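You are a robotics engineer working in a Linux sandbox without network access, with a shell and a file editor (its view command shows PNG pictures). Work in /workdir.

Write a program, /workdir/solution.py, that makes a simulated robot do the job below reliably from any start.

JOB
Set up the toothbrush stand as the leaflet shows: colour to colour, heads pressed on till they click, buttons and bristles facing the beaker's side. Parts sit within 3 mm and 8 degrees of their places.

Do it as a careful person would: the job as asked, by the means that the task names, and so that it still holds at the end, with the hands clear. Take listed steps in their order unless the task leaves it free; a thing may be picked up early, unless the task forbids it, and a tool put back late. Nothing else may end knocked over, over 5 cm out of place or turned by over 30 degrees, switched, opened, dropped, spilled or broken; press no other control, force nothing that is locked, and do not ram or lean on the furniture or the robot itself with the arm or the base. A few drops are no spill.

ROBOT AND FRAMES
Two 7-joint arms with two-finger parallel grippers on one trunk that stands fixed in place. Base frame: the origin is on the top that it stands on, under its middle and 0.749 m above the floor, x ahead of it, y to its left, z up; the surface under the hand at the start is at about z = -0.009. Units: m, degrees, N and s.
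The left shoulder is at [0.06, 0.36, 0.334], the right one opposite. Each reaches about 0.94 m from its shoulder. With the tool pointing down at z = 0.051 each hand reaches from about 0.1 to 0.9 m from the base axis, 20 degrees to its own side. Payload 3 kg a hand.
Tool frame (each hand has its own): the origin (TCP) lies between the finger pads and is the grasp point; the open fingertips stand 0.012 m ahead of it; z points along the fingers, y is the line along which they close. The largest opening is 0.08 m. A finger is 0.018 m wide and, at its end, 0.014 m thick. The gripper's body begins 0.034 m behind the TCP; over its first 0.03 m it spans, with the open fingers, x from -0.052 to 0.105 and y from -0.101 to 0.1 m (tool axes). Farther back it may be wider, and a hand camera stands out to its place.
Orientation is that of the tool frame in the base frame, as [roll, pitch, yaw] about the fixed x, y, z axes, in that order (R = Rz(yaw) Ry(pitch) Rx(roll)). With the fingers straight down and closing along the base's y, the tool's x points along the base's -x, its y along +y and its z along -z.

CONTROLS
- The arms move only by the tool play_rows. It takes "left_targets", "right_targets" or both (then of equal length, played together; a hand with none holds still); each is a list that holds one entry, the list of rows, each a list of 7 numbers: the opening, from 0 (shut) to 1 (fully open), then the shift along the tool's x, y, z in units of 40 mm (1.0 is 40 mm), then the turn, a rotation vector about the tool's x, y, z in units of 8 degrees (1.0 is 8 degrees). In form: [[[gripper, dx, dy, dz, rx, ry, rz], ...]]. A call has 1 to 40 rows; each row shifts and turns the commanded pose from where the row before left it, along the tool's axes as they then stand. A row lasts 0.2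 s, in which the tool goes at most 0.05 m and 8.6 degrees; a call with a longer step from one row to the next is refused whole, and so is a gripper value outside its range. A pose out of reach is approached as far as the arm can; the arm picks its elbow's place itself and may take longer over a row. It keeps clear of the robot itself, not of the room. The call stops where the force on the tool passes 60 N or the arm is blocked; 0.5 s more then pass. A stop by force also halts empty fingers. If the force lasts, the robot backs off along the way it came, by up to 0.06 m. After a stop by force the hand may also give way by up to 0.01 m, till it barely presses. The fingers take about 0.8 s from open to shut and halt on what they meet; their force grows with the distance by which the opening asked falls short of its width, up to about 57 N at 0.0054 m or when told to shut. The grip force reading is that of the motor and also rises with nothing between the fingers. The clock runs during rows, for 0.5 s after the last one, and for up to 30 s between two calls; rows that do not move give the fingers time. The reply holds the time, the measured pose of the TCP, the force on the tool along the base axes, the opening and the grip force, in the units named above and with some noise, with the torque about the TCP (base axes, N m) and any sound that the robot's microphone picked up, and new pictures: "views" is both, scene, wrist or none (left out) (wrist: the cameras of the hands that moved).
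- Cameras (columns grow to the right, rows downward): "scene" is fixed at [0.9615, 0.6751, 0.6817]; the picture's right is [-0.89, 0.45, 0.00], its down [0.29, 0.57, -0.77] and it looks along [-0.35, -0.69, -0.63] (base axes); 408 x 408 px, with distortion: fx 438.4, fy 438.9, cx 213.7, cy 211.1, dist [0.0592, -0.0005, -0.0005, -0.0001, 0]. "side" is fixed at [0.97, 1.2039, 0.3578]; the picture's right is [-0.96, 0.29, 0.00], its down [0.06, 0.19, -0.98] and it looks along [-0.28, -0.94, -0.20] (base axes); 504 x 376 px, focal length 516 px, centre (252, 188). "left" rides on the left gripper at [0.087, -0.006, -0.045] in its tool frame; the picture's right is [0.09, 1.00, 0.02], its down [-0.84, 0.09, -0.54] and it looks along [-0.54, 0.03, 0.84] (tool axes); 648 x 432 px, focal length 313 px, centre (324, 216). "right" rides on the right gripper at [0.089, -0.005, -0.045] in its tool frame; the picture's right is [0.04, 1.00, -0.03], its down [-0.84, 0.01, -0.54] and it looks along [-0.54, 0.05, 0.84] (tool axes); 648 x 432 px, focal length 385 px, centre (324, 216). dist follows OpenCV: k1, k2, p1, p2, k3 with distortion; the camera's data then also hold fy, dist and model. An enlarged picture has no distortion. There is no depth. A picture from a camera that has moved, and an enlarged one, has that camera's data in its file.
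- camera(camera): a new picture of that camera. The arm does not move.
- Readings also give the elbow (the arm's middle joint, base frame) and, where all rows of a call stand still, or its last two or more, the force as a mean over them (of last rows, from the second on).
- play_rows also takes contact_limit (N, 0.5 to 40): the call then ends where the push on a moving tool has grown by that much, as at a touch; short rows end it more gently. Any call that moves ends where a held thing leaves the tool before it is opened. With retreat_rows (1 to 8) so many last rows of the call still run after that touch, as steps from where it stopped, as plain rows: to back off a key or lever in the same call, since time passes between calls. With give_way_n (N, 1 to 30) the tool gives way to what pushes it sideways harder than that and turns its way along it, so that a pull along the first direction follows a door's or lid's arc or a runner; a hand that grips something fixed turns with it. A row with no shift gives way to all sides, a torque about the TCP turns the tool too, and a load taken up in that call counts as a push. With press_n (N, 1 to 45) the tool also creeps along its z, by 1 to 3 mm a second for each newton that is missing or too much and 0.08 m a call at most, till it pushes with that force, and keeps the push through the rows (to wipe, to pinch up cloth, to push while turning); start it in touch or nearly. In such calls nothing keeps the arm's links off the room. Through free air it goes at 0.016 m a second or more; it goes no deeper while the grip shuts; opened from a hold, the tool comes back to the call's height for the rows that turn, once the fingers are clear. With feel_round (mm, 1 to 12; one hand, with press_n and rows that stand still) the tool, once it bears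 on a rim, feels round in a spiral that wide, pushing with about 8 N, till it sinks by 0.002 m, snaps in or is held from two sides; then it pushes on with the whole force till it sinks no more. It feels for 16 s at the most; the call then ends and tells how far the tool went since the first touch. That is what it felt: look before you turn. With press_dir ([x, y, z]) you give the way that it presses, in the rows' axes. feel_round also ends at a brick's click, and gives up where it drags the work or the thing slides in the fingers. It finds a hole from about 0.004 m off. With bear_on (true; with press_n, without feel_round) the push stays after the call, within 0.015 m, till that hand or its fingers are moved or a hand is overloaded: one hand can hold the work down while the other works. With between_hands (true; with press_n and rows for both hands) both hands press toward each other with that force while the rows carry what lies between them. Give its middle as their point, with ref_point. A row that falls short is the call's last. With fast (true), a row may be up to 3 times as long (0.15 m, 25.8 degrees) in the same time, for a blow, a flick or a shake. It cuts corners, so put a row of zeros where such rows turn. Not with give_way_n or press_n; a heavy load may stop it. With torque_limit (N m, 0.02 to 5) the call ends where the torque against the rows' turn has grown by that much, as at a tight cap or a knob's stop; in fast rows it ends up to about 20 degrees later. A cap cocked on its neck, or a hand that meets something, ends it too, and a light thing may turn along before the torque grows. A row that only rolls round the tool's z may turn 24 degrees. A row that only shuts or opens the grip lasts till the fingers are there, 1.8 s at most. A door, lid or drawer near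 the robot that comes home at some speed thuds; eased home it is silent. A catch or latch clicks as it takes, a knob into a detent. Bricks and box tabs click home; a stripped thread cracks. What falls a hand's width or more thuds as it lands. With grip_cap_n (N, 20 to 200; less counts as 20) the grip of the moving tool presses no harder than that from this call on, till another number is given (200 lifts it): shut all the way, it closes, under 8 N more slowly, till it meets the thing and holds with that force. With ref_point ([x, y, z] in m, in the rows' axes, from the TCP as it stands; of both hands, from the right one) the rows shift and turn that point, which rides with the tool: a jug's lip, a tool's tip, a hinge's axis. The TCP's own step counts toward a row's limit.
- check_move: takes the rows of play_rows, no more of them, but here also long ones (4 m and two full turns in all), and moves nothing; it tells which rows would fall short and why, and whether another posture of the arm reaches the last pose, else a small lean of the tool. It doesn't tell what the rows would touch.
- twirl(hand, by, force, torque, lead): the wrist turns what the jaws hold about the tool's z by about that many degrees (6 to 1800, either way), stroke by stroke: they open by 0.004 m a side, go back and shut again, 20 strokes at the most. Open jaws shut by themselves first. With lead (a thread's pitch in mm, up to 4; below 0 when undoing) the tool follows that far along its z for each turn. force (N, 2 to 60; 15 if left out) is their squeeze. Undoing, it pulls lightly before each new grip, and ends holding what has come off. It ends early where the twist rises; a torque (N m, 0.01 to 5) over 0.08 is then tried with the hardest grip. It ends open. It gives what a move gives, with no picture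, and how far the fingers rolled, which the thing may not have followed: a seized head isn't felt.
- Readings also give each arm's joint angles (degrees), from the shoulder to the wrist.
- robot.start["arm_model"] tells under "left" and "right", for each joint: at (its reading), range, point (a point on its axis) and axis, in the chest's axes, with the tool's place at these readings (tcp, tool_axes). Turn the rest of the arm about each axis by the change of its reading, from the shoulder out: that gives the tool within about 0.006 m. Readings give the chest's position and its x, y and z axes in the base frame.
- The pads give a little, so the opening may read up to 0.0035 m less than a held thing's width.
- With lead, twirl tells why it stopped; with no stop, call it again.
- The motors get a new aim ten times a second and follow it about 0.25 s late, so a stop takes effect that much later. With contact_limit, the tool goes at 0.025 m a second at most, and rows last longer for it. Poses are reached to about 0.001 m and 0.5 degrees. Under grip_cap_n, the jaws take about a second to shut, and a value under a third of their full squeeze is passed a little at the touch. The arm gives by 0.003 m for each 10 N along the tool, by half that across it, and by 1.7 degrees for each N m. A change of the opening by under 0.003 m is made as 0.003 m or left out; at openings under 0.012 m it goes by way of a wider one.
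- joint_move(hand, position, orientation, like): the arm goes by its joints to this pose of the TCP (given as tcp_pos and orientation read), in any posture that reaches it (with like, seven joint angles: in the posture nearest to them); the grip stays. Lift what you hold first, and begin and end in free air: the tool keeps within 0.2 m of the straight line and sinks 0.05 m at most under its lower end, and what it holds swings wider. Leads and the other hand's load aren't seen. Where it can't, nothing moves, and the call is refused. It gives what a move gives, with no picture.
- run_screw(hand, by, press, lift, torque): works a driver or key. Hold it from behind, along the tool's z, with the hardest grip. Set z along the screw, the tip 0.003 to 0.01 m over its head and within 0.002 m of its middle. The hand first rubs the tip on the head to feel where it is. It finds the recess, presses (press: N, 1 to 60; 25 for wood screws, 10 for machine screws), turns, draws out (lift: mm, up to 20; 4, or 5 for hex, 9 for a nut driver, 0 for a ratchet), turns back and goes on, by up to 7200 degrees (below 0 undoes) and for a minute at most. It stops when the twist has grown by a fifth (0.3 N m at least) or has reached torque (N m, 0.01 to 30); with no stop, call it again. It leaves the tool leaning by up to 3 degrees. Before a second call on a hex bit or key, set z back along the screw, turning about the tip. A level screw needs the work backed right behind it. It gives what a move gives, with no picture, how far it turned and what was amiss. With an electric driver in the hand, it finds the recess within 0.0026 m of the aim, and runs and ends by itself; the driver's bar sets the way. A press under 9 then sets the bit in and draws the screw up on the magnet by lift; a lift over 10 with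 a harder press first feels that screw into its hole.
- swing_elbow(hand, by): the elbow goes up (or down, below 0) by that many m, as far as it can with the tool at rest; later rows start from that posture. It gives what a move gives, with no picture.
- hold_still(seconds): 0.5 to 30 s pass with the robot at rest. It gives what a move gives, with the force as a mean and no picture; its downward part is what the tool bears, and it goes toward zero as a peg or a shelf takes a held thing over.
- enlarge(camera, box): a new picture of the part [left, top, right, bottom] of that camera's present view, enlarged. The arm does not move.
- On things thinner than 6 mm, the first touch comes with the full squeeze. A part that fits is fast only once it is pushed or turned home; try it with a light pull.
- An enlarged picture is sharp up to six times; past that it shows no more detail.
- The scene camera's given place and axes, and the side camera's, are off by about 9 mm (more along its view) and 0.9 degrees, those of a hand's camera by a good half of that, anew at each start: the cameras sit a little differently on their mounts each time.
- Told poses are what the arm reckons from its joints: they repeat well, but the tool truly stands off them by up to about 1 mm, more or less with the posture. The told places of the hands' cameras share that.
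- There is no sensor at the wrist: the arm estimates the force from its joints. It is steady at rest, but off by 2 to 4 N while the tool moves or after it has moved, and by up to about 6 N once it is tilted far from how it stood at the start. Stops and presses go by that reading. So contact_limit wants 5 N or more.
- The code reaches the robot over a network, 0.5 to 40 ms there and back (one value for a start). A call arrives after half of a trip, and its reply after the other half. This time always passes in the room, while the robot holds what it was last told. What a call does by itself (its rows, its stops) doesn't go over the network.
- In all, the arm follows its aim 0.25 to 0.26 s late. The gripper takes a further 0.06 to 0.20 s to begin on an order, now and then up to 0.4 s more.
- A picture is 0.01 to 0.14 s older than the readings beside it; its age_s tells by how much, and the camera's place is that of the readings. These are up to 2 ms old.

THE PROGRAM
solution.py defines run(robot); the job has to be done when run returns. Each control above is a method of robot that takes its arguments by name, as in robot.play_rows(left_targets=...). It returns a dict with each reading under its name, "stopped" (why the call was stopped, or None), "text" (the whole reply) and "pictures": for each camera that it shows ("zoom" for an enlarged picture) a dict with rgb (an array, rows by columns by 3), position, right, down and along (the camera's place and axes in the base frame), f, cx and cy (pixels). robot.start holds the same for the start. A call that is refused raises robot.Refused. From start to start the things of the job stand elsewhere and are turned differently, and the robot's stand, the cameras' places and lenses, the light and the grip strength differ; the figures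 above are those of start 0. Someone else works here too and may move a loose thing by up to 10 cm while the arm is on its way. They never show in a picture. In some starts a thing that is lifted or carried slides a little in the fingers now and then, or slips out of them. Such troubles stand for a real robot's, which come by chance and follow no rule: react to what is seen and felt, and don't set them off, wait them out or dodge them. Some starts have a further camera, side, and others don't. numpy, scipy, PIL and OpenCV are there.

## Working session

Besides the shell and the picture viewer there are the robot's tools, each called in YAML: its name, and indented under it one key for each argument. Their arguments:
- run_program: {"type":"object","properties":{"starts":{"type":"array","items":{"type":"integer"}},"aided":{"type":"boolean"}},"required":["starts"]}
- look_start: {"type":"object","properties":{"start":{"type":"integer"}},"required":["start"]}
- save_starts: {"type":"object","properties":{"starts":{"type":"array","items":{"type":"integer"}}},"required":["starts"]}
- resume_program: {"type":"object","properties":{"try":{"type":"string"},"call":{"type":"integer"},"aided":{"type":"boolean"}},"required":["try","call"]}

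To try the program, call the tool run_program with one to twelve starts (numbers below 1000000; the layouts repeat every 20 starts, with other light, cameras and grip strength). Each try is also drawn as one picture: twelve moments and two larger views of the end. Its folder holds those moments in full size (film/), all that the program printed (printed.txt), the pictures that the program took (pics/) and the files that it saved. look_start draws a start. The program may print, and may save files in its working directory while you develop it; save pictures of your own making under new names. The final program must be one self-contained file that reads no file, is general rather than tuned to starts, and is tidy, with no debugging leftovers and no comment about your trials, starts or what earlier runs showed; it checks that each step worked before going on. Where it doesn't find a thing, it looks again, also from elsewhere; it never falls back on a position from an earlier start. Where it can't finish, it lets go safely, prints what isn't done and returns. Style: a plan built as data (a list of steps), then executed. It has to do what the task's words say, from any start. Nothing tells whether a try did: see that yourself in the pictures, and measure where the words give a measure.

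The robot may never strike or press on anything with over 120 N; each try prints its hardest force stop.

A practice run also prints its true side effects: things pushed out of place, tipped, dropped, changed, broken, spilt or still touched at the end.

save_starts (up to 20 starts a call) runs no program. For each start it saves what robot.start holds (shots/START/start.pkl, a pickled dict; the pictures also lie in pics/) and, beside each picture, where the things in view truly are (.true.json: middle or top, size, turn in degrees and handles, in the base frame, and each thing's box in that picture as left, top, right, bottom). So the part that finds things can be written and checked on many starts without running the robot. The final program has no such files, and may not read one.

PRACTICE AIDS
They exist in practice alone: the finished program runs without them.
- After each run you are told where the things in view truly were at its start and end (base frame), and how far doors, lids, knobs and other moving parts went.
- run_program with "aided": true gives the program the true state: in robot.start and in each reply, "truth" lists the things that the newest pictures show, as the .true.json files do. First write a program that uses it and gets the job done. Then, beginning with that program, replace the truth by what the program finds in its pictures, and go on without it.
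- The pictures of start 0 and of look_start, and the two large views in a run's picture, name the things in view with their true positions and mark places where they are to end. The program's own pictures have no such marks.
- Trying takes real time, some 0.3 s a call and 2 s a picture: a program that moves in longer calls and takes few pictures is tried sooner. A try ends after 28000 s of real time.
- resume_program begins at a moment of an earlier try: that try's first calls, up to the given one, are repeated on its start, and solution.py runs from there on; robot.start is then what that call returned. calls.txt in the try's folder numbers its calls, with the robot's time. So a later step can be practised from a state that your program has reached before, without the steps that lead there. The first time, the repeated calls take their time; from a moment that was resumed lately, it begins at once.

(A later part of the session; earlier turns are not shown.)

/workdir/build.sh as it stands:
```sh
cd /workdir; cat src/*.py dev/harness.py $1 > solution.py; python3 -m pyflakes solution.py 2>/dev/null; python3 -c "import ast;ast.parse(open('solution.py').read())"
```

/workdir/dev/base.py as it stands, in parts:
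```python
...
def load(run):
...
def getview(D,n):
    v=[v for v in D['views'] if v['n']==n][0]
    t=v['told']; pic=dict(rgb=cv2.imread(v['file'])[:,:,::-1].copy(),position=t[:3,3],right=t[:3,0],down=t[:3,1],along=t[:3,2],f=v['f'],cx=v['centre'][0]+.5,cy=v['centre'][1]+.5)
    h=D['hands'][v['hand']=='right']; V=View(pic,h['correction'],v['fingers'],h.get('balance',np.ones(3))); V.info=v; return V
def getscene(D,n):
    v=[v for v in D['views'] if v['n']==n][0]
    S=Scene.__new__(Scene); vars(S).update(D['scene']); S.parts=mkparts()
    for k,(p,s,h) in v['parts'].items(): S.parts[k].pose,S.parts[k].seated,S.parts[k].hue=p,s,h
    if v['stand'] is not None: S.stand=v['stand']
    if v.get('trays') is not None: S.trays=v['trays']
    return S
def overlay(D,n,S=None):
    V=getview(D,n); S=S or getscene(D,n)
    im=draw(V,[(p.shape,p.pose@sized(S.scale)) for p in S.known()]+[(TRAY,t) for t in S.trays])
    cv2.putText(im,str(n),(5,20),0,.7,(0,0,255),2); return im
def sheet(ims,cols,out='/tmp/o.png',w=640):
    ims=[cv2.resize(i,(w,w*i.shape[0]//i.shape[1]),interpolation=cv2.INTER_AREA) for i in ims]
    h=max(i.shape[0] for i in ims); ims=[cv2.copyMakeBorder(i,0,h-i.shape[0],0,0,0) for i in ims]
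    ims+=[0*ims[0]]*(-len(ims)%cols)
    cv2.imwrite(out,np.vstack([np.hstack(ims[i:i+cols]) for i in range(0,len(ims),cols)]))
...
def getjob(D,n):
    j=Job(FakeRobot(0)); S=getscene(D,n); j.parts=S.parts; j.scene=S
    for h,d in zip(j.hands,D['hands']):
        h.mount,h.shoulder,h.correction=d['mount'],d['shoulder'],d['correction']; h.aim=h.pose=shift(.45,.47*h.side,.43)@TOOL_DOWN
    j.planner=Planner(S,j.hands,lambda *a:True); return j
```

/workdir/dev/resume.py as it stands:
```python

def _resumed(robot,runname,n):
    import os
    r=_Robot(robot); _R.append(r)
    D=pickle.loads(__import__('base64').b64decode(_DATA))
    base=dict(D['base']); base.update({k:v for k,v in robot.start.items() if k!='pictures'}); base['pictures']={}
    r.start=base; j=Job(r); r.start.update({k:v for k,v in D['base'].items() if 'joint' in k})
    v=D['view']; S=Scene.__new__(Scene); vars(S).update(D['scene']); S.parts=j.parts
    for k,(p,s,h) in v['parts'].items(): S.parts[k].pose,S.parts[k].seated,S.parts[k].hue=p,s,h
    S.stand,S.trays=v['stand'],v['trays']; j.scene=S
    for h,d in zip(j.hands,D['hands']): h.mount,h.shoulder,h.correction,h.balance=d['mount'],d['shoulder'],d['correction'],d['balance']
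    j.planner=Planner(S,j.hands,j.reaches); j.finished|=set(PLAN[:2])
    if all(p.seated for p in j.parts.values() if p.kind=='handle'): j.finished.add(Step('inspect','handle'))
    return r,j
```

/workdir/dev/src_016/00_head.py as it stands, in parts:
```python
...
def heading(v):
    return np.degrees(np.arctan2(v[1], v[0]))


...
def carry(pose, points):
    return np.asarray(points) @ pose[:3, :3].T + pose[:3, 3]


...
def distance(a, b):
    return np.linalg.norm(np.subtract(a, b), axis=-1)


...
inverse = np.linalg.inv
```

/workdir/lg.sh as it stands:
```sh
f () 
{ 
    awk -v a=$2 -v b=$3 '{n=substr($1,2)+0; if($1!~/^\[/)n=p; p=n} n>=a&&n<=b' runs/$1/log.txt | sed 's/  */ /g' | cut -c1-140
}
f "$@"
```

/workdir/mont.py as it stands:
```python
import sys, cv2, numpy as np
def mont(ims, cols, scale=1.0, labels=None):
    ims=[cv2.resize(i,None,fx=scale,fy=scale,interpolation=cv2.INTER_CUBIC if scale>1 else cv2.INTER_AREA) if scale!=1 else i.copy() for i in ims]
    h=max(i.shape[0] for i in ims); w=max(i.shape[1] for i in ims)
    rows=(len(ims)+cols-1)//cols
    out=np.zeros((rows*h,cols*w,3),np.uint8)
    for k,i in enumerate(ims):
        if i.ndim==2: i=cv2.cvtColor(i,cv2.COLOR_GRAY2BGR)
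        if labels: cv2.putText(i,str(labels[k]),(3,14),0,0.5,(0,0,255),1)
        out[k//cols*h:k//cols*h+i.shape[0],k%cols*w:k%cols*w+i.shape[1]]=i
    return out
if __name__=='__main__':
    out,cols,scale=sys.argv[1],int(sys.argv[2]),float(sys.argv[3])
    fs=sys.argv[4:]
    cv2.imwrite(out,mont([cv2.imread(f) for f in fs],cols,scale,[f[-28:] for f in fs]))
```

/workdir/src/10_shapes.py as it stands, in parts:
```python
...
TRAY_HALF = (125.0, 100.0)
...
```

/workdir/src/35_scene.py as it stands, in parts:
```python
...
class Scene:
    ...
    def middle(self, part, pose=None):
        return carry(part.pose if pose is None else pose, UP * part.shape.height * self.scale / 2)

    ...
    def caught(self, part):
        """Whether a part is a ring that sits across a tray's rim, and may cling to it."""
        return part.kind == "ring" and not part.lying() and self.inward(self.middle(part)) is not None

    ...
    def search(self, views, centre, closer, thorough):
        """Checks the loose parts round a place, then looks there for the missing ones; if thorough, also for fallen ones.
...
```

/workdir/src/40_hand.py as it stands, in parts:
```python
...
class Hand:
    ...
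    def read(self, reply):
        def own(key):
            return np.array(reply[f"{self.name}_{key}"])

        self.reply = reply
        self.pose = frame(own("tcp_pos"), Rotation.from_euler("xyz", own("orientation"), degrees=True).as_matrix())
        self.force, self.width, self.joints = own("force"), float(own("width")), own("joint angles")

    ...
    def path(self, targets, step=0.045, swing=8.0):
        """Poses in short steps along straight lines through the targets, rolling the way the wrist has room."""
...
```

```bash
cd /workdir && cat dev/base.py dev/mkres.py dev/ed.py; ls runs | tail -60 | tr '\n' ' '
```

```text
import glob,pickle,sys,time,json,os
sys.path.insert(0,'/workdir')
from mont import mont
for _f in sorted(glob.glob('/workdir/src/*.py')): exec(compile(open(_f).read(),_f,'exec'))
np.set_printoptions(precision=2,suppress=True,linewidth=170)
def draw(view,items,scale=1):
    im=cv2.resize(view.rgb[:,:,::-1].copy(),None,fx=scale,fy=scale,interpolation=cv2.INTER_CUBIC)
    for shape,pose in items:
        _,px,n=outline(view,shape,inverse(view.pose)@pose)
        for p in (px+0.5)*scale-0.5: cv2.circle(im,tuple(np.round(p*8).astype(int)),8,(0,255,0),-1,cv2.LINE_AA,3)
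    return im
NOTES=[]
def note(*a): NOTES.append(' '.join(str(x) for x in a))
def mkparts(): return {(k,c):Part(k,c) for k,c in [(k,c) for k in('handle','ring','head') for c in COLOURS]+[('beaker',None),('tube',None)]}
def mkview(l,c=np.eye(4),w=.08): return View(l['pic'],c,[carry(l['pose'],corners_of(b+np.array([[-1],[1]])*MM)) for b in hand_boxes(w)[:6]])
NAMES={'handle':'toothbrush handle','ring':'marker ring','head':'brush head','beaker':'rinsing beaker','tube':'travel toothpaste'}
def errors(S,T):
    o=[]
    for (k,c),p in S.parts.items():
        ts=[t for t in T if t['name']==NAMES[k]]
        if p.pose is None: o.append(f'{p} MISSING'); continue
        m=S.middle(p)+(p.pose[:3,0]*1.5*S.scale if k=='head' else 0)
        t=ts[COLOURS.index(c)] if k in('handle','ring') and len(ts)==4 else min(ts,key=lambda t:np.linalg.norm(m-t['centre']))
        e=(m-t['centre'])*1e3; y=wrap(heading(p.pose[:3,1])-t['yaw'],180 if k=='tube' else 360) if k in('handle','head','tube') else 0
        if np.abs(e).max()>2.2 or abs(y)>8 or abs(p.tilt()-t['tilt'])>5: o.append(f'{p} {e} yaw {y:.0f} tilt {p.tilt():.0f}/{t["tilt"]}')
    return o
def load(run):
    D=pickle.load(open(f'/workdir/runs/{run}/data.pkl','rb')); fs=sorted(glob.glob(f'/workdir/runs/{run}/pics/*_zoom.png'),key=lambda f:int(os.path.basename(f).split('_')[0]))
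    for v,f in zip(D['views'],fs): v['file']=f
    D['n0']=n0=[v['n'] for v in D['views'] if v['stand'] is not None][0]
    if 'balance' not in D['hands'][0]:
        S=getscene(D,n0)
        for h,name in zip(D['hands'],('left','right')):
            V=[getview(D,k) for k in range(n0-12,n0)]; c=colour_at([v for v in V if v.info['hand']==name],S.on_stand(circle(10,-8)+(*WELLS['beaker'][:2],0)))/STAND_TINT
            h['balance']=c[1]/c
    return D
def getview(D,n):
    v=[v for v in D['views'] if v['n']==n][0]
    t=v['told']; pic=dict(rgb=cv2.imread(v['file'])[:,:,::-1].copy(),position=t[:3,3],right=t[:3,0],down=t[:3,1],along=t[:3,2],f=v['f'],cx=v['centre'][0]+.5,cy=v['centre'][1]+.5)
    h=D['hands'][v['hand']=='right']; V=View(pic,h['correction'],v['fingers'],h.get('balance',np.ones(3))); V.info=v; return V
def getscene(D,n):
    v=[v for v in D['views'] if v['n']==n][0]
    S=Scene.__new__(Scene); vars(S).update(D['scene']); S.parts=mkparts()
    for k,(p,s,h) in v['parts'].items(): S.parts[k].pose,S.parts[k].seated,S.parts[k].hue=p,s,h
    if v['stand'] is not None: S.stand=v['stand']
    if v.get('trays') is not None: S.trays=v['trays']
    return S
def overlay(D,n,S=None):
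    V=getview(D,n); S=S or getscene(D,n)
    im=draw(V,[(p.shape,p.pose@sized(S.scale)) for p in S.known()]+[(TRAY,t) for t in S.trays])
    cv2.putText(im,str(n),(5,20),0,.7,(0,0,255),2); return im
def sheet(ims,cols,out='/tmp/o.png',w=640):
    ims=[cv2.resize(i,(w,w*i.shape[0]//i.shape[1]),interpolation=cv2.INTER_AREA) for i in ims]
    h=max(i.shape[0] for i in ims); ims=[cv2.copyMakeBorder(i,0,h-i.shape[0],0,0,0) for i in ims]
    ims+=[0*ims[0]]*(-len(ims)%cols)
    cv2.imwrite(out,np.vstack([np.hstack(ims[i:i+cols]) for i in range(0,len(ims),cols)]))
class FakeRobot:
    class Refused(Exception): pass
    def __init__(s,n=0): s.start=pickle.load(open(f'/workdir/shots/{n}/start.pkl','rb'))
    def check_move(s,**k): return dict(text='ok')
def getjob(D,n):
    j=Job(FakeRobot(0)); S=getscene(D,n); j.parts=S.parts; j.scene=S
    for h,d in zip(j.hands,D['hands']):
        h.mount,h.shoulder,h.correction=d['mount'],d['shoulder'],d['correction']; h.aim=h.pose=shift(.45,.47*h.side,.43)@TOOL_DOWN
    j.planner=Planner(S,j.hands,lambda *a:True); return j
# python3 dev/mkres.py run n extra.py
import sys,pickle,base64,os
run,n,extra=sys.argv[1],int(sys.argv[2]),sys.argv[3]
D=pickle.load(open(f'/workdir/runs/{run}/data.pkl','rb')); s=pickle.load(open('/workdir/shots/0/start.pkl','rb'))
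d=dict(view=[v for v in D['views'] if v['n']==n][0],scene=D['scene'],hands=D['hands'],base={k:v for k,v in s.items() if k!='pictures'})
open('/tmp/extra.py','w').write('\n_DATA=%r\n'%base64.b64encode(pickle.dumps(d))+open('/workdir/dev/resume.py').read()+open(extra).read())
os.system('sh /workdir/build.sh /tmp/extra.py')
def sub(f,a,b,n=1):
    f='/workdir/src/'+f if not f.startswith('/') else f
    s=open(f).read(); assert s.count(a)==n,(f,a[:60],s.count(a)); open(f,'w').write(s.replace(a,b))
def between(f,a,b,new):
    f='/workdir/src/'+f if not f.startswith('/') else f
    s=open(f).read(); assert s.count(a)==1,(f,a,s.count(a)); i=s.index(a); j=s.index(b,i+1) if b else len(s); open(f,'w').write(s[:i]+new+s[j:])
007_start24 007_start26 007_start28 007_start29 007_start30 007_start33 007_start35 007_start37 007_start38 008_start20 009_start20 010_start20 011_start20 012_start20 012_start22 012_start25 013_start20 014_start100 014_start101 014_start102 014_start103 014_start104 014_start105 014_start106 014_start109 015_start107 015_start108 015_start110 015_start111 015_start112 015_start113 015_start114 015_start115 015_start116 015_start117 015_start118 015_start119 016_start131 016_start132 016_start133 016_start135 016_start136 016_start139 017_start133 018_start133 019_start133 020_start133 021_start133 022_start133 023_start133 024_start133 025_start135 026_start120 026_start121 026_start122 026_start123 026_start124 026_start125 026_start126 026_start127 
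```

```bash
cd /workdir && bash lg.sh 026_start122 205 236; sed -n '215,236p' runs/026_start122/calls.txt | cut -c1-250; python3 - <<'E'
exec(open('dev/base.py').read())
D=load('026_start122')
sheet([overlay(D,n) for n in (52,53,54,55)],2)
E
```

```text
[207 p51] gripped 21.1 of 22.1 0.0 
[211 p52] in hand 1.00 [-0.5 -0.3 0.9] [-0.1 -0.1 0. ] w 21.1
[211 p52] handle 0.90 [-0.2 0.4 0.1]
[213 p52] lowered [ 0.6 -0. -0.7] [-1.5 -0.8 -0.5]
[216 p53] look ring (teal) 0.96 1.05 [-0.3 -0.2 0.1] [-0.3 0.4 -0. ]
[216 p53] sits ring (teal) [ 0.3 -0.1 -0.6] 0.0 0.5
[216 p53] STEP fit ring yellow 0 328.9 234.2
[216 p53] sits ring (yellow) [ 59.6 249.2 -133. ] 0.0 0.0
[220 p54] look ring (yellow) 0.98 1.24 [-0.6 -0. -0.2] [-0. -0.1 -0. ]
[221 p54] pick ring (yellow) left 5.5 [549.4 353.3 12.6] lean 24 turn 6 open 29.1
[226 p54] gripped 23.5 of 22.1 6.0 
[230 p55] TRUTH in hand [28.6 61. 44.1] yaw 0 tilt 0
[230 p55] TRUTH moved travel toothpaste [0.435, 0.202, 0.063] -146.0 -> [0.364, 0.138, 0.003] 106.0 96
[230 p55] TRUTH moved brush head [0.534, 0.212, 0.033] 121.0 -> [0.494, 0.211, 0.003] 121.0 90
[230 p55] TRUTH moved brush head [0.532, 0.248, 0.033] 125.0 -> [0.501, 0.239, 0.004] 108.0 93
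[230 p55] TRUTH moved brush head [0.502, 0.293, 0.033] 85.0 -> [0.47, 0.261, 0.003] 144.0 90
[230 p55] TRUTH moved brush head [0.492, 0.335, 0.033] 137.0 -> [0.458, 0.297, 0.004] 141.0 95
[230 p55] TRUTH moved brush head tray [0.522, 0.265, -0.001] 98.0 -> [0.522, 0.279, -0.001] 93.0 0
[230 p55] in hand 0.71 [ 3.4 -0. 3.6] [-0.8 5.4 0. ] w 0.0
 TRUTH off by 283: marker ring [0.556, 0.311, 0.0] 112.0 0
 TRUTH off by 112: travel toothpaste [0.364, 0.138, 0.003] 106.0 96
 TRUTH off by 49: brush head [0.494, 0.211, 0.003] 121.0 90
 TRUTH off by 42: brush head [0.501, 0.239, 0.004] 108.0 93
 TRUTH off by 53: brush head [0.47, 0.261, 0.003] 144.0 90
 TRUTH off by 51: brush head [0.458, 0.297, 0.004] 141.0 95
[230 p55] handle 0.90 [-0.2 0.4 -0.1]
[232 p55] lowered [ 1. -0.1 -4.9] [ 1.4 -1.8 8. ]
[235 p56] look ring (yellow) 0.40 0.59 [ 0.6 0.4 -5. ] [-0.1 0.2 0. ]
[235 p56] SETBACK the ring (yellow) is not where it was
[236 p56] STEP fit ring yellow 1 366.3 234.2
215 328.9 s play_rows
216 328.9 s enlarge
217 329.6 s check_move
218 329.7 s check_move
219 336.6 s play_rows
220 336.6 s enlarge
221 337.0 s check_move
222 338.6 s play_rows
223 341.1 s play_rows
224 342.0 s play_rows
225 343.2 s play_rows
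226 348.9 s play_rows
227 350.4 s play_rows
228 350.6 s check_move
229 354.8 s play_rows
230 354.8 s enlarge
231 356.7 s play_rows
232 360.3 s play_rows
233 362.0 s play_rows
234 364.4 s play_rows
235 364.4 s enlarge
236 366.3 s play_rows
```

View /tmp/o.png

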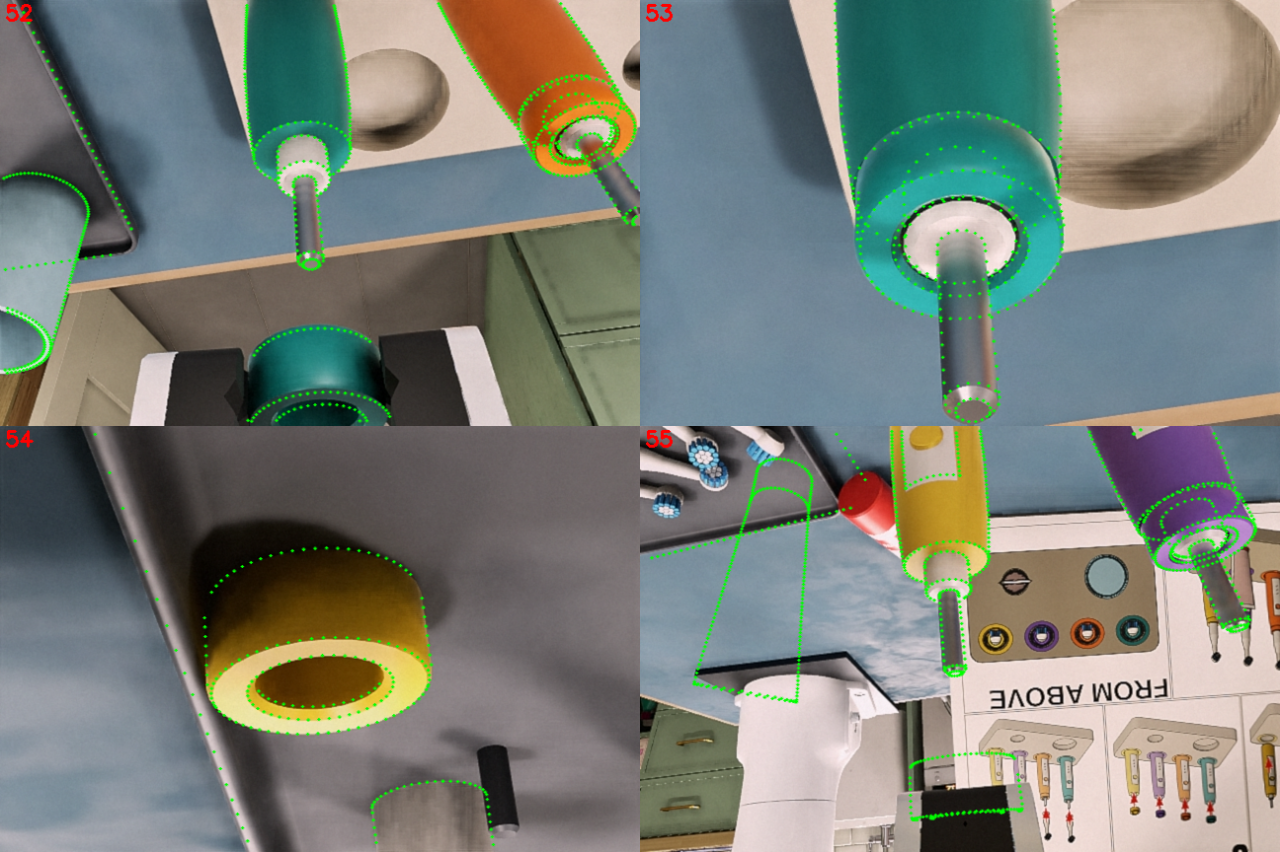

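```bash
cd /workdir && python3 - <<'E'
import glob,re,collections,numpy as np
R=collections.defaultdict(list)
for f in sorted(glob.glob('runs/01[456]_*/log.txt')+glob.glob('runs/026_*/log.txt')):
    last=None
    for l in open(f):
        m=re.search(r'\] pick (\w+).*lean (\d+) turn (-?\d+)',l)
        if m: last=m
        g=re.search(r'gripped ([\d.]+) of ([\d.]+) (-?[\d.]+)',l)
        if g and last: R[last[1]].append((float(g[1])-float(g[2]),float(g[3]),int(last[2]),int(last[3]),f.split('/')[1][-3:]))
for k,v in R.items():
    d=np.array([x[0] for x in v]); print(k,len(v),np.percentile(d,[0,5,50,95,100]).round(1))
    m=np.median(d)
    print('   ',[(round(x[0],1),)+x[1:] for x in v if abs(x[0]-m)>1.0 or x[1]>0][:40])
E
python3 - <<'E'
exec(open('/workdir/dev/base.py').read())
D=load('026_start122'); j=getjob(D,55); S=getscene(D,54)
v=[v for v in D['views'] if v['n']==54][0]
for t in v['truth']: print(t['name'],t['centre'],t['yaw'],t.get('size'))
for t in S.trays: print(t[:3,3],heading(t[:3,0]),np.linalg.norm(t[:3,:3],axis=0)*1e3, carry(inverse(t),S.middle(S.parts['ring','yellow'])))
print(S.parts['ring','yellow'].pose, S.caught(S.parts['ring','yellow']))
E
```

```text
handle 141 [-2.9 -1.3 -0.3  0.3  0.6]
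    [(-1.5, 0.0, 0, 75, '108'), (-1.4, 0.0, 0, 60, '108'), (-2.9, 0.0, 0, 180, '111'), (-1.5, 0.0, 0, -105, '115'), (-1.5, 0.0, 0, 0, '118'), (-1.4, 0.0, 0, 0, '118'), (-1.5, 0.0, 0, -90, '139')]
beaker 32 [-1.6 -1.5 -0.1  0.2  0.2]
    [(-1.5, 0.0, 12, -21, '101'), (-1.4, 0.0, 12, -97, '108'), (-1.5, 0.0, 12, -96, '131'), (-1.6, 0.0, 12, -24, '121')]
tube 30 [-1.1 -0.9 -0.3 -0.1  0.4]
    []
ring 135 [-21.3  -2.3  -1.5  -0.8   1.4]
    [(-21.3, 0.0, 0, 45, '115'), (-2.6, 0.0, 24, 147, '116'), (-0.4, 0.0, 24, -27, '133'), (1.4, 6.0, 24, 6, '122')]
head 112 [-1.6 -1.3 -0.8 -0.2  0.2]
    [(-0.7, 1.9, 15, 161, '122'), (-1.6, 1.7, 15, -46, '122'), (-0.8, 15.0, 0, 0, '123'), (-0.7, 2.3, 24, 46, '123'), (-0.1, 0.8, 23, -12, '123')]
toothbrush stand [0.57, 0.012, 0.007] 96.0 [0.26, 0.147, 0.03]
toothbrush handle [0.537, -0.087, 0.08] 94.0 [0.03, 0.026, 0.159]
marker ring [0.536, -0.087, 0.133] 6.0 [0.022, 0.022, 0.01]
toothbrush handle [0.53, -0.024, 0.08] 97.0 [0.03, 0.026, 0.159]
marker ring [0.53, -0.025, 0.133] 21.0 [0.022, 0.022, 0.01]
toothbrush handle [0.523, 0.038, 0.08] 96.0 [0.03, 0.026, 0.159]
marker ring [0.523, 0.038, 0.133] -157.0 [0.022, 0.022, 0.01]
toothbrush handle [0.517, 0.1, 0.08] 96.0 [0.03, 0.026, 0.159]
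marker ring [0.549, 0.353, 0.0] 142.0 [0.022, 0.022, 0.01]
rinsing beaker [0.689, -0.241, 0.036] -64.0 [0.061, 0.061, 0.081]
travel toothpaste [0.435, 0.202, 0.063] -146.0 [0.047, 0.032, 0.134]
brush head [0.534, 0.212, 0.033] 121.0 [0.016, 0.019, 0.076]
brush head [0.532, 0.248, 0.033] 125.0 [0.016, 0.019, 0.076]
brush head [0.502, 0.293, 0.033] 85.0 [0.016, 0.019, 0.076]
brush head [0.492, 0.335, 0.033] 137.0 [0.016, 0.019, 0.076]
brush head tray [0.522, 0.265, -0.001] 98.0 [0.197, 0.252, 0.015]
[0.52 0.26 0.  ] 7.48261638126022 [1.   0.98 1.  ] [39.5  86.14 -0.94]
[ 0.61 -0.3   0.  ] 5.704060128307185 [1.04 1.01 1.  ] [  6.56 651.42  -0.94]
[[ 1.   -0.03  0.    0.55]
 [ 0.03  1.    0.    0.35]
 [ 0.    0.    1.   -0.  ]
 [ 0.    0.    0.    1.  ]] False
```

```bash
cd /workdir && bash lg.sh 026_start123 120 135;  bash lg.sh 026_start123 186 205; python3 - <<'E'
exec(open('/workdir/dev/base.py').read())
D=load('026_start123'); j=getjob(D,66); S=j.scene
v=[v for v in D['views'] if v['n']==66][0]
for t in v['truth']: print(t['name'],t['centre'],t['yaw'],t.get('size'))
p=S.parts['ring','orange']
for t in S.trays: print(t[:3,3],heading(t[:3,0]),np.linalg.norm(t[:3,:3],axis=0)*1e3, carry(inverse(t),S.middle(p)))
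print(p.pose, S.caught(p),S.scale)
sheet([overlay(D,n) for n in (67,68,70,71)],2)
E
```

```text
[121 p39] panel 0.0 0.00
[121 p39] look handle (teal) 0.92 0.78 [-0.3 -0.3 1.3] [-0.1 -0. 1. ]
[122 p39] pick handle (teal) right 0.6 [ 565.4 -447.2 113.5] lean 0 turn 180 open 31.8
[125 p39] gripped 24.1 of 24.0 0.0 
[129 p40] TRUTH in hand [0.7 0.1 2.9] yaw 1 tilt 0
[129 p40] panel -80.0 0.00
[129 p40] in hand 0.90 [-0.3 -0.5 3.2] [-0.3 0.2 0.2] w 23.5
[129 p40] stand 0.99 [ 0. -0.1 -0. ]
[131 p40] lowered [ 0.2 -0.1 0. ] [ 0.6 0.7 -2.6]
[134 p41] panel 90.0 0.00
[134 p41] look handle (teal) 0.89 1.13 [-1.6 -1.4 0.2] [-0.1 0.4 -0.1]
[134 p41] sits handle (teal) [-1.9 -0.4 0.3] -0.2 0.4
[134 p41] STEP fit handle orange 0 166.1 189.9
[134 p41] sits handle (orange) [ -8.3 -208.4 -4.6] 27.1 0.0
[187 p50] panel 0.0 0.00
[187 p50] look handle (yellow) 0.87 1.15 [-1.4 -0.8 0.3] [-0. 0.1 -0.2]
[187 p50] sits handle (yellow) [-0.8 -0.5 0.2] -0.0 0.2
[187 p50] STEP inspect handle None 0 166.1 259.8
[193 p52] follow stand 0.97 [-0.8 -0.3 0. ] [-0. -0. -0.]
[193 p52] panel 0.0 0.00
[193 p52] sits handle (teal) [-5.1 -0.8 -3. ] 1.9 0.4
[193 p52] inspect handle (teal) 0.87 0.89 2 False
[193 p52] sits handle (teal) [-5.1 -0.8 -3. ] 1.9 0.4
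[193 p52] panel 0.0 0.00
[193 p52] sits handle (orange) [-4. 0.9 -1.6] -0.1 0.3
[193 p52] inspect handle (orange) 0.90 1.06 2 True
[193 p52] sits handle (orange) [-4. 0.9 -1.6] -0.1 0.3
[193 p52] panel -5.0 0.00
[193 p52] sits handle (purple) [-4.2 1.2 -2.1] 2.2 0.3
[193 p52] inspect handle (purple) 0.89 1.11 2 True
[193 p52] sits handle (purple) [-4.2 1.2 -2.1] 2.2 0.3
[193 p52] panel 0.0 0.00
[193 p52] sits handle (yellow) [-3.5 2.3 -2.5] -1.6 0.6
[193 p52] inspect handle (yellow) 0.83 1.07 2 True
[193 p52] sits handle (yellow) [-3.5 2.3 -2.5] -1.6 0.6
[193 p52] SETBACK a part is out of place
 TRUTH off by 4: toothbrush handle [0.461, -0.221, 0.074] 121.0 0
[193 p52] STEP fit handle teal 1 166.1 267.8
[193 p52] sits handle (teal) [-5.1 -0.8 -3. ] 1.9 0.4
[198 p53] panel -10.0 0.01
[198 p53] look handle (teal) 0.90 0.83 [3.3 2.3 2.7] [-0.2 -0.1 0.4]
[199 p53] pick handle (teal) right 0.0 [ 461.9 -220.7 117.8] lean 0 turn -90 open 28.7
[202 p53] gripped 20.7 of 21.0 0.0 
toothbrush stand [0.452, -0.124, 0.005] 120.0 [0.243, 0.138, 0.028]
toothbrush handle [0.462, -0.221, 0.074] 119.0 [0.028, 0.024, 0.149]
marker ring [0.463, -0.221, 0.123] 12.0 [0.021, 0.021, 0.009]
toothbrush handle [0.432, -0.17, 0.074] 121.0 [0.028, 0.024, 0.149]
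marker ring [0.417, 0.246, 0.0] 40.0 [0.021, 0.021, 0.009]
toothbrush handle [0.402, -0.12, 0.074] 121.0 [0.028, 0.024, 0.149]
marker ring [0.403, -0.12, 0.123] -131.0 [0.021, 0.021, 0.009]
toothbrush handle [0.373, -0.07, 0.074] 119.0 [0.028, 0.024, 0.149]
marker ring [0.373, -0.069, 0.123] -72.0 [0.021, 0.021, 0.009]
rinsing beaker [0.643, -0.359, 0.033] -151.0 [0.057, 0.057, 0.076]
travel toothpaste [0.568, 0.096, 0.058] 27.0 [0.044, 0.03, 0.126]
brush head [0.516, 0.097, 0.031] 80.0 [0.015, 0.018, 0.071]
brush head [0.496, 0.118, 0.031] 136.0 [0.015, 0.018, 0.071]
brush head [0.495, 0.17, 0.031] 76.0 [0.015, 0.018, 0.071]
brush head [0.507, 0.225, 0.031] 67.0 [0.015, 0.018, 0.071]
leaflet [0.204, -0.069, 0.124] 95.0 [0.42, 0.193, 0.265]
[0.52 0.15 0.  ] -7.392775811778484 [1.11 0.99 1.  ] [-104.56   79.99   -1.27]
[ 0.56 -0.42  0.  ] 6.0871284442919995 [1.01 0.99 1.  ] [-68.2  684.03  -1.27]
[[ 1.   -0.01  0.    0.42]
 [ 0.01  1.    0.    0.25]
 [ 0.    0.    1.   -0.  ]
 [ 0.    0.    0.    1.  ]] False 0.0010065043603618674
```

View /tmp/o.png

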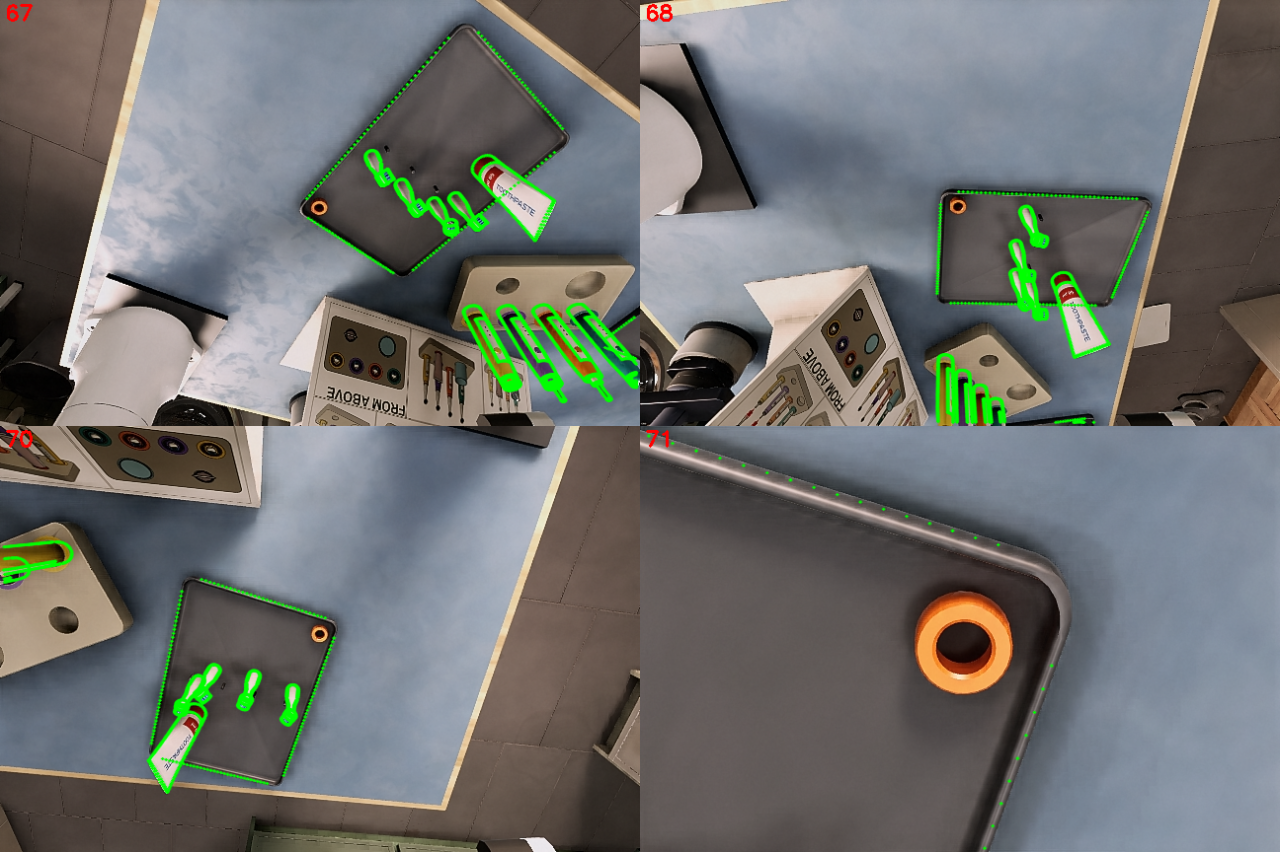

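```bash
cd /workdir && grep -h "pick ring" runs/014_start103/log.txt runs/026_start123/log.txt runs/014_start102/log.txt runs/026_start122/log.txt; python3 - <<'E'
exec(open('/workdir/dev/base.py').read())
import re
rows=[]
for d in sorted(glob.glob('runs/01[456]_*')+glob.glob('runs/026_*')):
    run=os.path.basename(d)
    try: D=load(run)
    except Exception as e: continue
    n=[int(re.search(r' p(\d+)\]',l)[1]) for l in open(d+'/log.txt') if 'STEP fit' in l][0]+1
    S=getscene(D,n); o=[]
    for (k,c),p in S.parts.items():
        if k=='ring' and p.pose is not None:
            for t in S.trays:
                l=carry(inverse(t),S.middle(p))[:2]; g=(np.array(TRAY_HALF)-np.abs(l))*np.linalg.norm(t[:3,:2],axis=0)*1e3
                if g.min()>-30 and g.min()<36: o.append('%s %s %s'%(c,(S.middle(p)[:2]*1e3).round(),g.round()))
    rows.append((int(run[9:])%20,run,o))
for r in sorted(rows): print(*r)
E
```

```text
[224 p58] pick ring (teal) left 1.4 [449.2 298.8   5.3] lean 0 turn 13 open 27.6
[242 p61] pick ring (purple) left 1.0 [577.9 303.2   5.3] lean 0 turn 41 open 27.7
[259 p64] pick ring (yellow) left 1.6 [645.2 175.2   9. ] lean 0 turn 172 open 27.5
[169 p45] pick ring (teal) left 2.1 [432.3 306.    8.9] lean 0 turn -138 open 29.1
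[186 p48] pick ring (orange) left 1.0 [646.7 425.2   5.6] lean 0 turn -169 open 29.0
[203 p51] pick ring (purple) left 2.3 [579.6 262.7  12.6] lean 35 turn -170 open 29.0
[248 p58] pick ring (yellow) left 1.4 [550.8 348.9   9.8] lean 0 turn 96 open 29.1
[170 p45] pick ring (orange) left 1.0 [647.2 423.6   6.2] lean 0 turn -126 open 29.2
[187 p48] pick ring (purple) left 2.2 [579.8 260.9  12.6] lean 24 turn 176 open 29.2
[204 p51] pick ring (teal) left 2.2 [432.8 304.4   9.9] lean 0 turn -139 open 29.1
[221 p54] pick ring (yellow) left 5.5 [549.4 353.3  12.6] lean 24 turn 6 open 29.1
[261 p69] pick ring (yellow) left 0.5 [555.3 310.2   9.9] lean 0 turn 17 open 29.2
0 014_start100 []
0 026_start120 ['orange [704. 290.] [-13.  71.]', 'purple [663. 319.] [30. 44.]']
1 014_start101 ['purple [469. 281.] [67. 14.]']
1 026_start121 ['purple [468. 281.] [70. 14.]']
2 014_start102 ['yellow [549. 355.] [86. 13.]']
2 026_start122 ['yellow [550. 353.] [86. 14.]']
3 014_start103 ['orange [417. 246.] [22. 19.]', 'yellow [648. 175.] [ 9. 60.]']
3 026_start123 ['orange [419. 245.] [23. 20.]', 'yellow [650. 174.] [15. 60.]']
4 014_start104 ['orange [622. 290.] [-23.  65.]', 'purple [382. 210.] [24. 78.]']
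4 026_start124 ['orange [622. 290.] [-22.  67.]', 'purple [382. 211.] [26. 79.]']
5 014_start105 ['yellow [396. 468.] [30. 24.]']
5 026_start125 ['yellow [395. 466.] [32. 26.]']
6 014_start106 ['purple [716. 274.] [-18.  19.]', 'yellow [453. 188.] [22. 72.]']
6 026_start126 ['purple [721. 273.] [-21.  20.]', 'yellow [455. 187.] [24. 73.]']
7 015_start107 ['orange [426. 241.] [26. 86.]']
7 026_start127 ['orange [426. 242.] [29. 88.]', 'purple [519. 350.] [ 68. -29.]']
8 015_start108 ['purple [397. 255.] [52. 21.]']
9 014_start109 ['orange [579. 293.] [71. 13.]', 'purple [379. 346.] [15. 47.]']
10 015_start110 ['teal [419. 302.] [-19.  91.]', 'orange [209. 199.] [43. 32.]']
11 015_start111 []
11 016_start131 []
12 015_start112 ['yellow [480. 377.] [111.  13.]']
12 016_start132 ['orange [400. 394.] [ 84. -26.]', 'yellow [482. 379.] [104.  20.]']
13 015_start113 ['orange [568. 417.] [-0. 10.]', 'purple [543. 375.] [32. 47.]']
13 016_start133 ['orange [568. 418.] [ 0. 12.]', 'purple [543. 376.] [32. 50.]']
14 015_start114 ['teal [668. 320.] [-25.  49.]', 'purple [672. 199.] [-25.  47.]']
15 015_start115 ['teal [544. 357.] [102. -30.]', 'purple [669. 217.] [-5. 55.]', 'yellow [632. 230.] [34. 56.]']
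15 016_start135 ['teal [544. 356.] [104. -29.]', 'purple [669. 217.] [ 1. 56.]']
16 015_start116 ['orange [679. 244.] [24. 57.]']
16 016_start136 ['orange [681. 243.] [25. 57.]']
17 015_start117 ['teal [422. 320.] [29. 50.]', 'orange [617. 427.] [61. 29.]', 'purple [430. 397.] [29. 77.]']
18 015_start118 ['teal [350. 267.] [14. 49.]', 'orange [542. 222.] [45. 30.]']
19 016_start139 ['purple [423. 254.] [35. 68.]', 'yellow [561. 344.] [ 89. -25.]']
```

```bash
cd /workdir && grep -l "left the tool" runs/0[012]*/log.txt; grep -h "calibration" runs/026_start123/log.txt; bash lg.sh 026_start125 105 175 | grep -v "panel\|^\[[0-9]* p[0-9]*\]  *\(handle\|ring\|head\|beaker\|tube\|closer\|tray\)" | cut -c1-170 | head -70
```

```text
runs/015_start111/log.txt
runs/015_start113/log.txt
runs/015_start115/log.txt
runs/016_start133/log.txt
runs/024_start133/log.txt
runs/026_start125/log.txt
[23 p7] calibration [5] 0.37 [] [ 518.  -115.6   18.5]
[51 p14] calibration [5] 0.4 [] [ 453.8 -124.5   19.5]
[74 p20] calibration [6, 5] 0.39 [np.float64(0.019899999999999998)] [ 453.7 -124.5   19.1]
[80 p21] calibration [6, 6] 0.41 [np.float64(0.019899999999999998), np.float64(0.0197)] [ 453.8 -124.6   19.5]
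[105 p33] look handle (teal) 0.89 1.14 [-2. -0.6 0.6] [-0.1 0.5 -0.5]
[105 p33] sits handle (teal) [-0.9 -0.2 -0. ] -0.3 0.5
[105 p33] STEP fit handle orange 0 127.1 149.9
[105 p33] sits handle (orange) [ 24.4 -260.4 -4.4] -131.2 0.0
[112 p33] resync [-0.6 -1.2 3.1] [ 0.3 -0. -0.1] [ 31.8 39.9 22.3 86.7 -17.2 56.8 -159. ]
[114 p34] look handle (orange) 0.94 1.07 [1.6 0.2 0.8] [ 0.2 -0.4 -1.3]
[115 p34] pick handle (orange) left 1.4 [ 522.3 -178.1 118.4] lean 0 turn 90 open 28.4
[118 p34] gripped 19.9 of 20.7 0.0 
[119 p34] stopped stopped in row 5 (left hand): the held thing left the tool; the commanded pose is now the measured one
[119 p34] SETBACK the left arm stopped in row 5 (left hand): the held thing left the tool; the commanded pose is now the measured one
[124 p35] TRUTH in hand [-4.7 -0.4 29.6] yaw -1 tilt 1
[124 p35] in hand 0.51 [-3.5 0. -2.9] [ 0.2 -0.4 -2.2] w 3.8
 TRUTH off by 29: toothbrush handle [0.586, -0.05, 0.072] -1.0 1
[125 p35] resync [ 3.7 3.1 -21.1] [-0.4 0.5 0.1] [ 23.1 35.6 16.4 97.8 -12.8 47.2 -137.2]
[126 p35] resync [ 2.7 2.2 -12.9] [-0. 0.7 0.2] [ 23.4 36.2 16.2 98.2 -13.5 46.3 -136.7]
[127 p35] stopped stopped in row 2 (left hand): the force on the tool passed its limit at 70 N (the readings are from after the stop); the c
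[128 p35] stopped stopped in row 1 (left hand): the force on the tool passed its limit at 60 N (the readings are from after the stop); the c
[130 p35] STEP fit handle orange 1 186.5 155.3
[144 p39] follow stand 0.94 [ 0. -0.4 0. ] [-0. -0. -0.1]
[144 p39] sits handle (orange) [ 100.2 -137.8 -8.1] -95.3 0.0
[152 p40] look handle (orange) 0.91 1.11 [1.3 0.6 0.2] [ 0.2 -0.4 -0.4]
[153 p40] pick handle (orange) left 0.7 [590.7 -51.4 114.7] lean 0 turn 90 open 28.4
[156 p40] gripped 20.0 of 20.7 0.0 
[160 p41] in hand 0.73 [-1.7 -1.1 0.6] [-0.5 0.5 -0.4] w 20.0
[160 p41] stand 1.00 [-0.2 0.2 -0. ]
[162 p41] lowered [ 0.4 -0.4 -0.7] [-0.2 0.3 0.7]
[165 p42] look handle (orange) 0.86 1.03 [-0.8 0.8 1.1] [-0.1 -0.3 -0.5]
[165 p42] sits handle (orange) [-0.3 0.4 0.3] -0.4 0.3
[165 p42] STEP fit handle purple 0 245.8 218.5
[165 p42] sits handle (purple) [ -59.9 -389.3 -4.4] 19.3 0.0
[171 p43] look handle (purple) 0.91 1.05 [-0.3 -0.1 1. ] [-0.1 -0. 1.1]
[172 p43] pick handle (purple) right 1.6 [ 440.7 -254.6 118.4] lean 0 turn 180 open 31.4
[175 p43] gripped 23.4 of 23.7 0.0 
```

```bash
cd /workdir && grep -n "SETBACK\|heard\|setting" runs/026_start125/log.txt | cut -c1-150 | head -40; n=$(grep -n "has shifted" runs/026_start125/log.txt | head -1 | cut -d: -f1); sed -n "$((n-14)),$((n+16))p" runs/026_start125/log.txt | cut -c1-170
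```

```text
81:[119 p34] SETBACK the left arm stopped in row 5 (left hand): the held thing left the tool; the commanded pose is now the measured one
194:[271 p60] SETBACK forced drop ring (yellow) [432.5 354.2 192.7]
195:[272 p60] heard thud
196:[274 p60] SETBACK dropped
220:[331 p70] heard snap
228:[353 p72] heard snap
232:[363 p73] SETBACK the head (orange) does not sit right
247:[400 p77] heard snap
256:[416 p79] SETBACK the head (yellow) has shifted in the fingers
321:[485 p105] SETBACK the head (yellow) is not found
392:[549 p133] SETBACK the head (yellow) is not found
456:[614 p162] SETBACK the head (yellow) is not found
465:[643 p163] SETBACK forced drop beaker [ 604.3 -137.7  231.8]
466:[644 p163] heard thud
467:[646 p163] SETBACK dropped
[390 p76] pick head (purple) left 0.8 [474.9 413.7  51.1] lean 0 turn 90 open 28.0
[393 p76] gripped 7.0 of 7.7 0.0 
[397 p77] in hand 0.85 [ 0.6 -1.  -0.3] [ 0.5 -0.5 -0. ] w 7.0
[397 p77]   handle 0.80 [-0.8  0.3  0.1]
[399 p77]   lowered [ 0.3 -0.5  3.6] [ 0.2  0.5 -0.5]
[400 p77] heard snap
[401 p77]   pressed 20 snap [ 0.7 -0.4  0.3]
[403 p77] STEP fit head yellow 0 615.4 492.1
[408 p78] look head (yellow) 0.87 1.00 [ 0.8 -0.  -0.1] [-0.1  0.1 -0.5]
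[409 p78] pick head (yellow) left 0.7 [451.8 446.6  51.1] lean 0 turn -135 open 30.6
[412 p78] gripped 7.1 of 7.5 0.0 
[416 p79]       TRUTH in hand [-0.9 -0.1  2.2] yaw 1 tilt 1
[416 p79] in hand 0.91 [-0.9 -1.   1.9] [ 0.5 -1.   0. ] w 6.5
[416 p79]   handle 0.79 [ 0.7 -1.5 -0.7]
[416 p79] SETBACK the head (yellow) has shifted in the fingers
[420 p80] in hand 0.96 [-2.4 -0.3  0.4] [-0.3  2.2 -0. ] w 6.5
[424 p80] STEP fit head yellow 1 645.1 492.1
[430 p82]       TRUTH moved brush head [0.704, 0.104, 0.347] -130.0 -> [0.624, 0.206, 0.322] -45.0 6
[433 p83]       TRUTH moved brush head [0.624, 0.206, 0.322] -45.0 -> [0.573, -0.047, 0.322] 90.0 3
[436 p84]       TRUTH moved brush head [0.573, -0.047, 0.322] 90.0 -> [0.573, 0.061, 0.344] 30.0 8
[436 p84] tray 0.84 [ 549.2 -210.1    7.9]
[436 p84] tray 0.09 [781.1 215.7   7.9]
[436 p84] follow stand 0.94 [ 0.8 -1.5  0. ] [-0.  -0.  -0.2]
[436 p84]   head (yellow) 0.71 0.33 [481.5 158.8   1.4] 1.0
[436 p84]   head (yellow) 0.66 0.08 [465.2  28.5  25.1] 1.0
[436 p84]   head (yellow) 0.64 0.35 [584.2  32.8  27. ] -0.0
[436 p84]   head (yellow) 0.63 0.45 [463.6  82.   34.2] 0.01
[437 p85]      closer 0.44 [464.1  82.1  35.1] 0.0
[437 p85]   head (yellow) 0.63 0.31 [582.5  74.6  25.8] 0.09
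[437 p85]   head (yellow) 0.62 0.35 [462.7  -1.1  29. ] -0.01
[438 p86]      closer -0.00 [462.4  -6.5  32.3] -0.07
```

```bash
cd /workdir && bash lg.sh 026_start125 354 385 | cut -c1-150; python3 - <<'E'
exec(open('/workdir/dev/base.py').read())
D=load('026_start125')
for n in (80,81,82):
    v=getview(D,n).info; print(n,v['hand'],v['width'],v['pose'][:3,3],[ (carry(inverse(v['pose']),t['centre'])*1e3,t['tilt']) for t in v['truth'] if t['name']=='brush head' and distance(t['centre'],v['pose'][:3,3])<.08])
sheet([overlay(D,n) for n in (78,79,80,82)],2)
E
```

```text
[360 p72] pressed 45 None [-0.1 0.3 -0.3]
[363 p73] look head (orange) 0.86 0.56 [-0.4 0.2 0.6] [ 0. -0.1 -2.1]
[363 p73] SETBACK the head (orange) does not sit right
[363 p73] STEP fit head orange 1 561.5 492.1
[370 p74] look head (orange) 0.84 0.54 [ 0.5 -0. -0. ] [-0.1 0. 0.4]
[371 p74] pick head (orange) left 0.0 [481.8 79.8 181.9] lean 0 turn 180 open 20.5
[374 p74] gripped 7.0 of 7.7 0.0 
[380 p74] pressed 45 None [0.5 0.7 0.2]
[383 p75] look head (orange) 0.84 0.53 [-0.6 -1.2 -0.2] [ 0.1 0.2 -1. ]
[383 p75] sits head (orange) [-0.2 -0.4 -0. ] -2.4 0.2
[383 p75] STEP fit head purple 0 586.3 492.1
80 left 0.0065 [0.65 0.07 0.08] [(array([-2.46, -1.04, 15.86]), 1)]
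81 left 0.0796 [0.71 0.07 0.36] [(array([ -5.85, -36.98,  15.47]), 10)]
82 left 0.0796 [0.66 0.21 0.34] [(array([ -5.77, -36.61,  15.03]), 6)]
```

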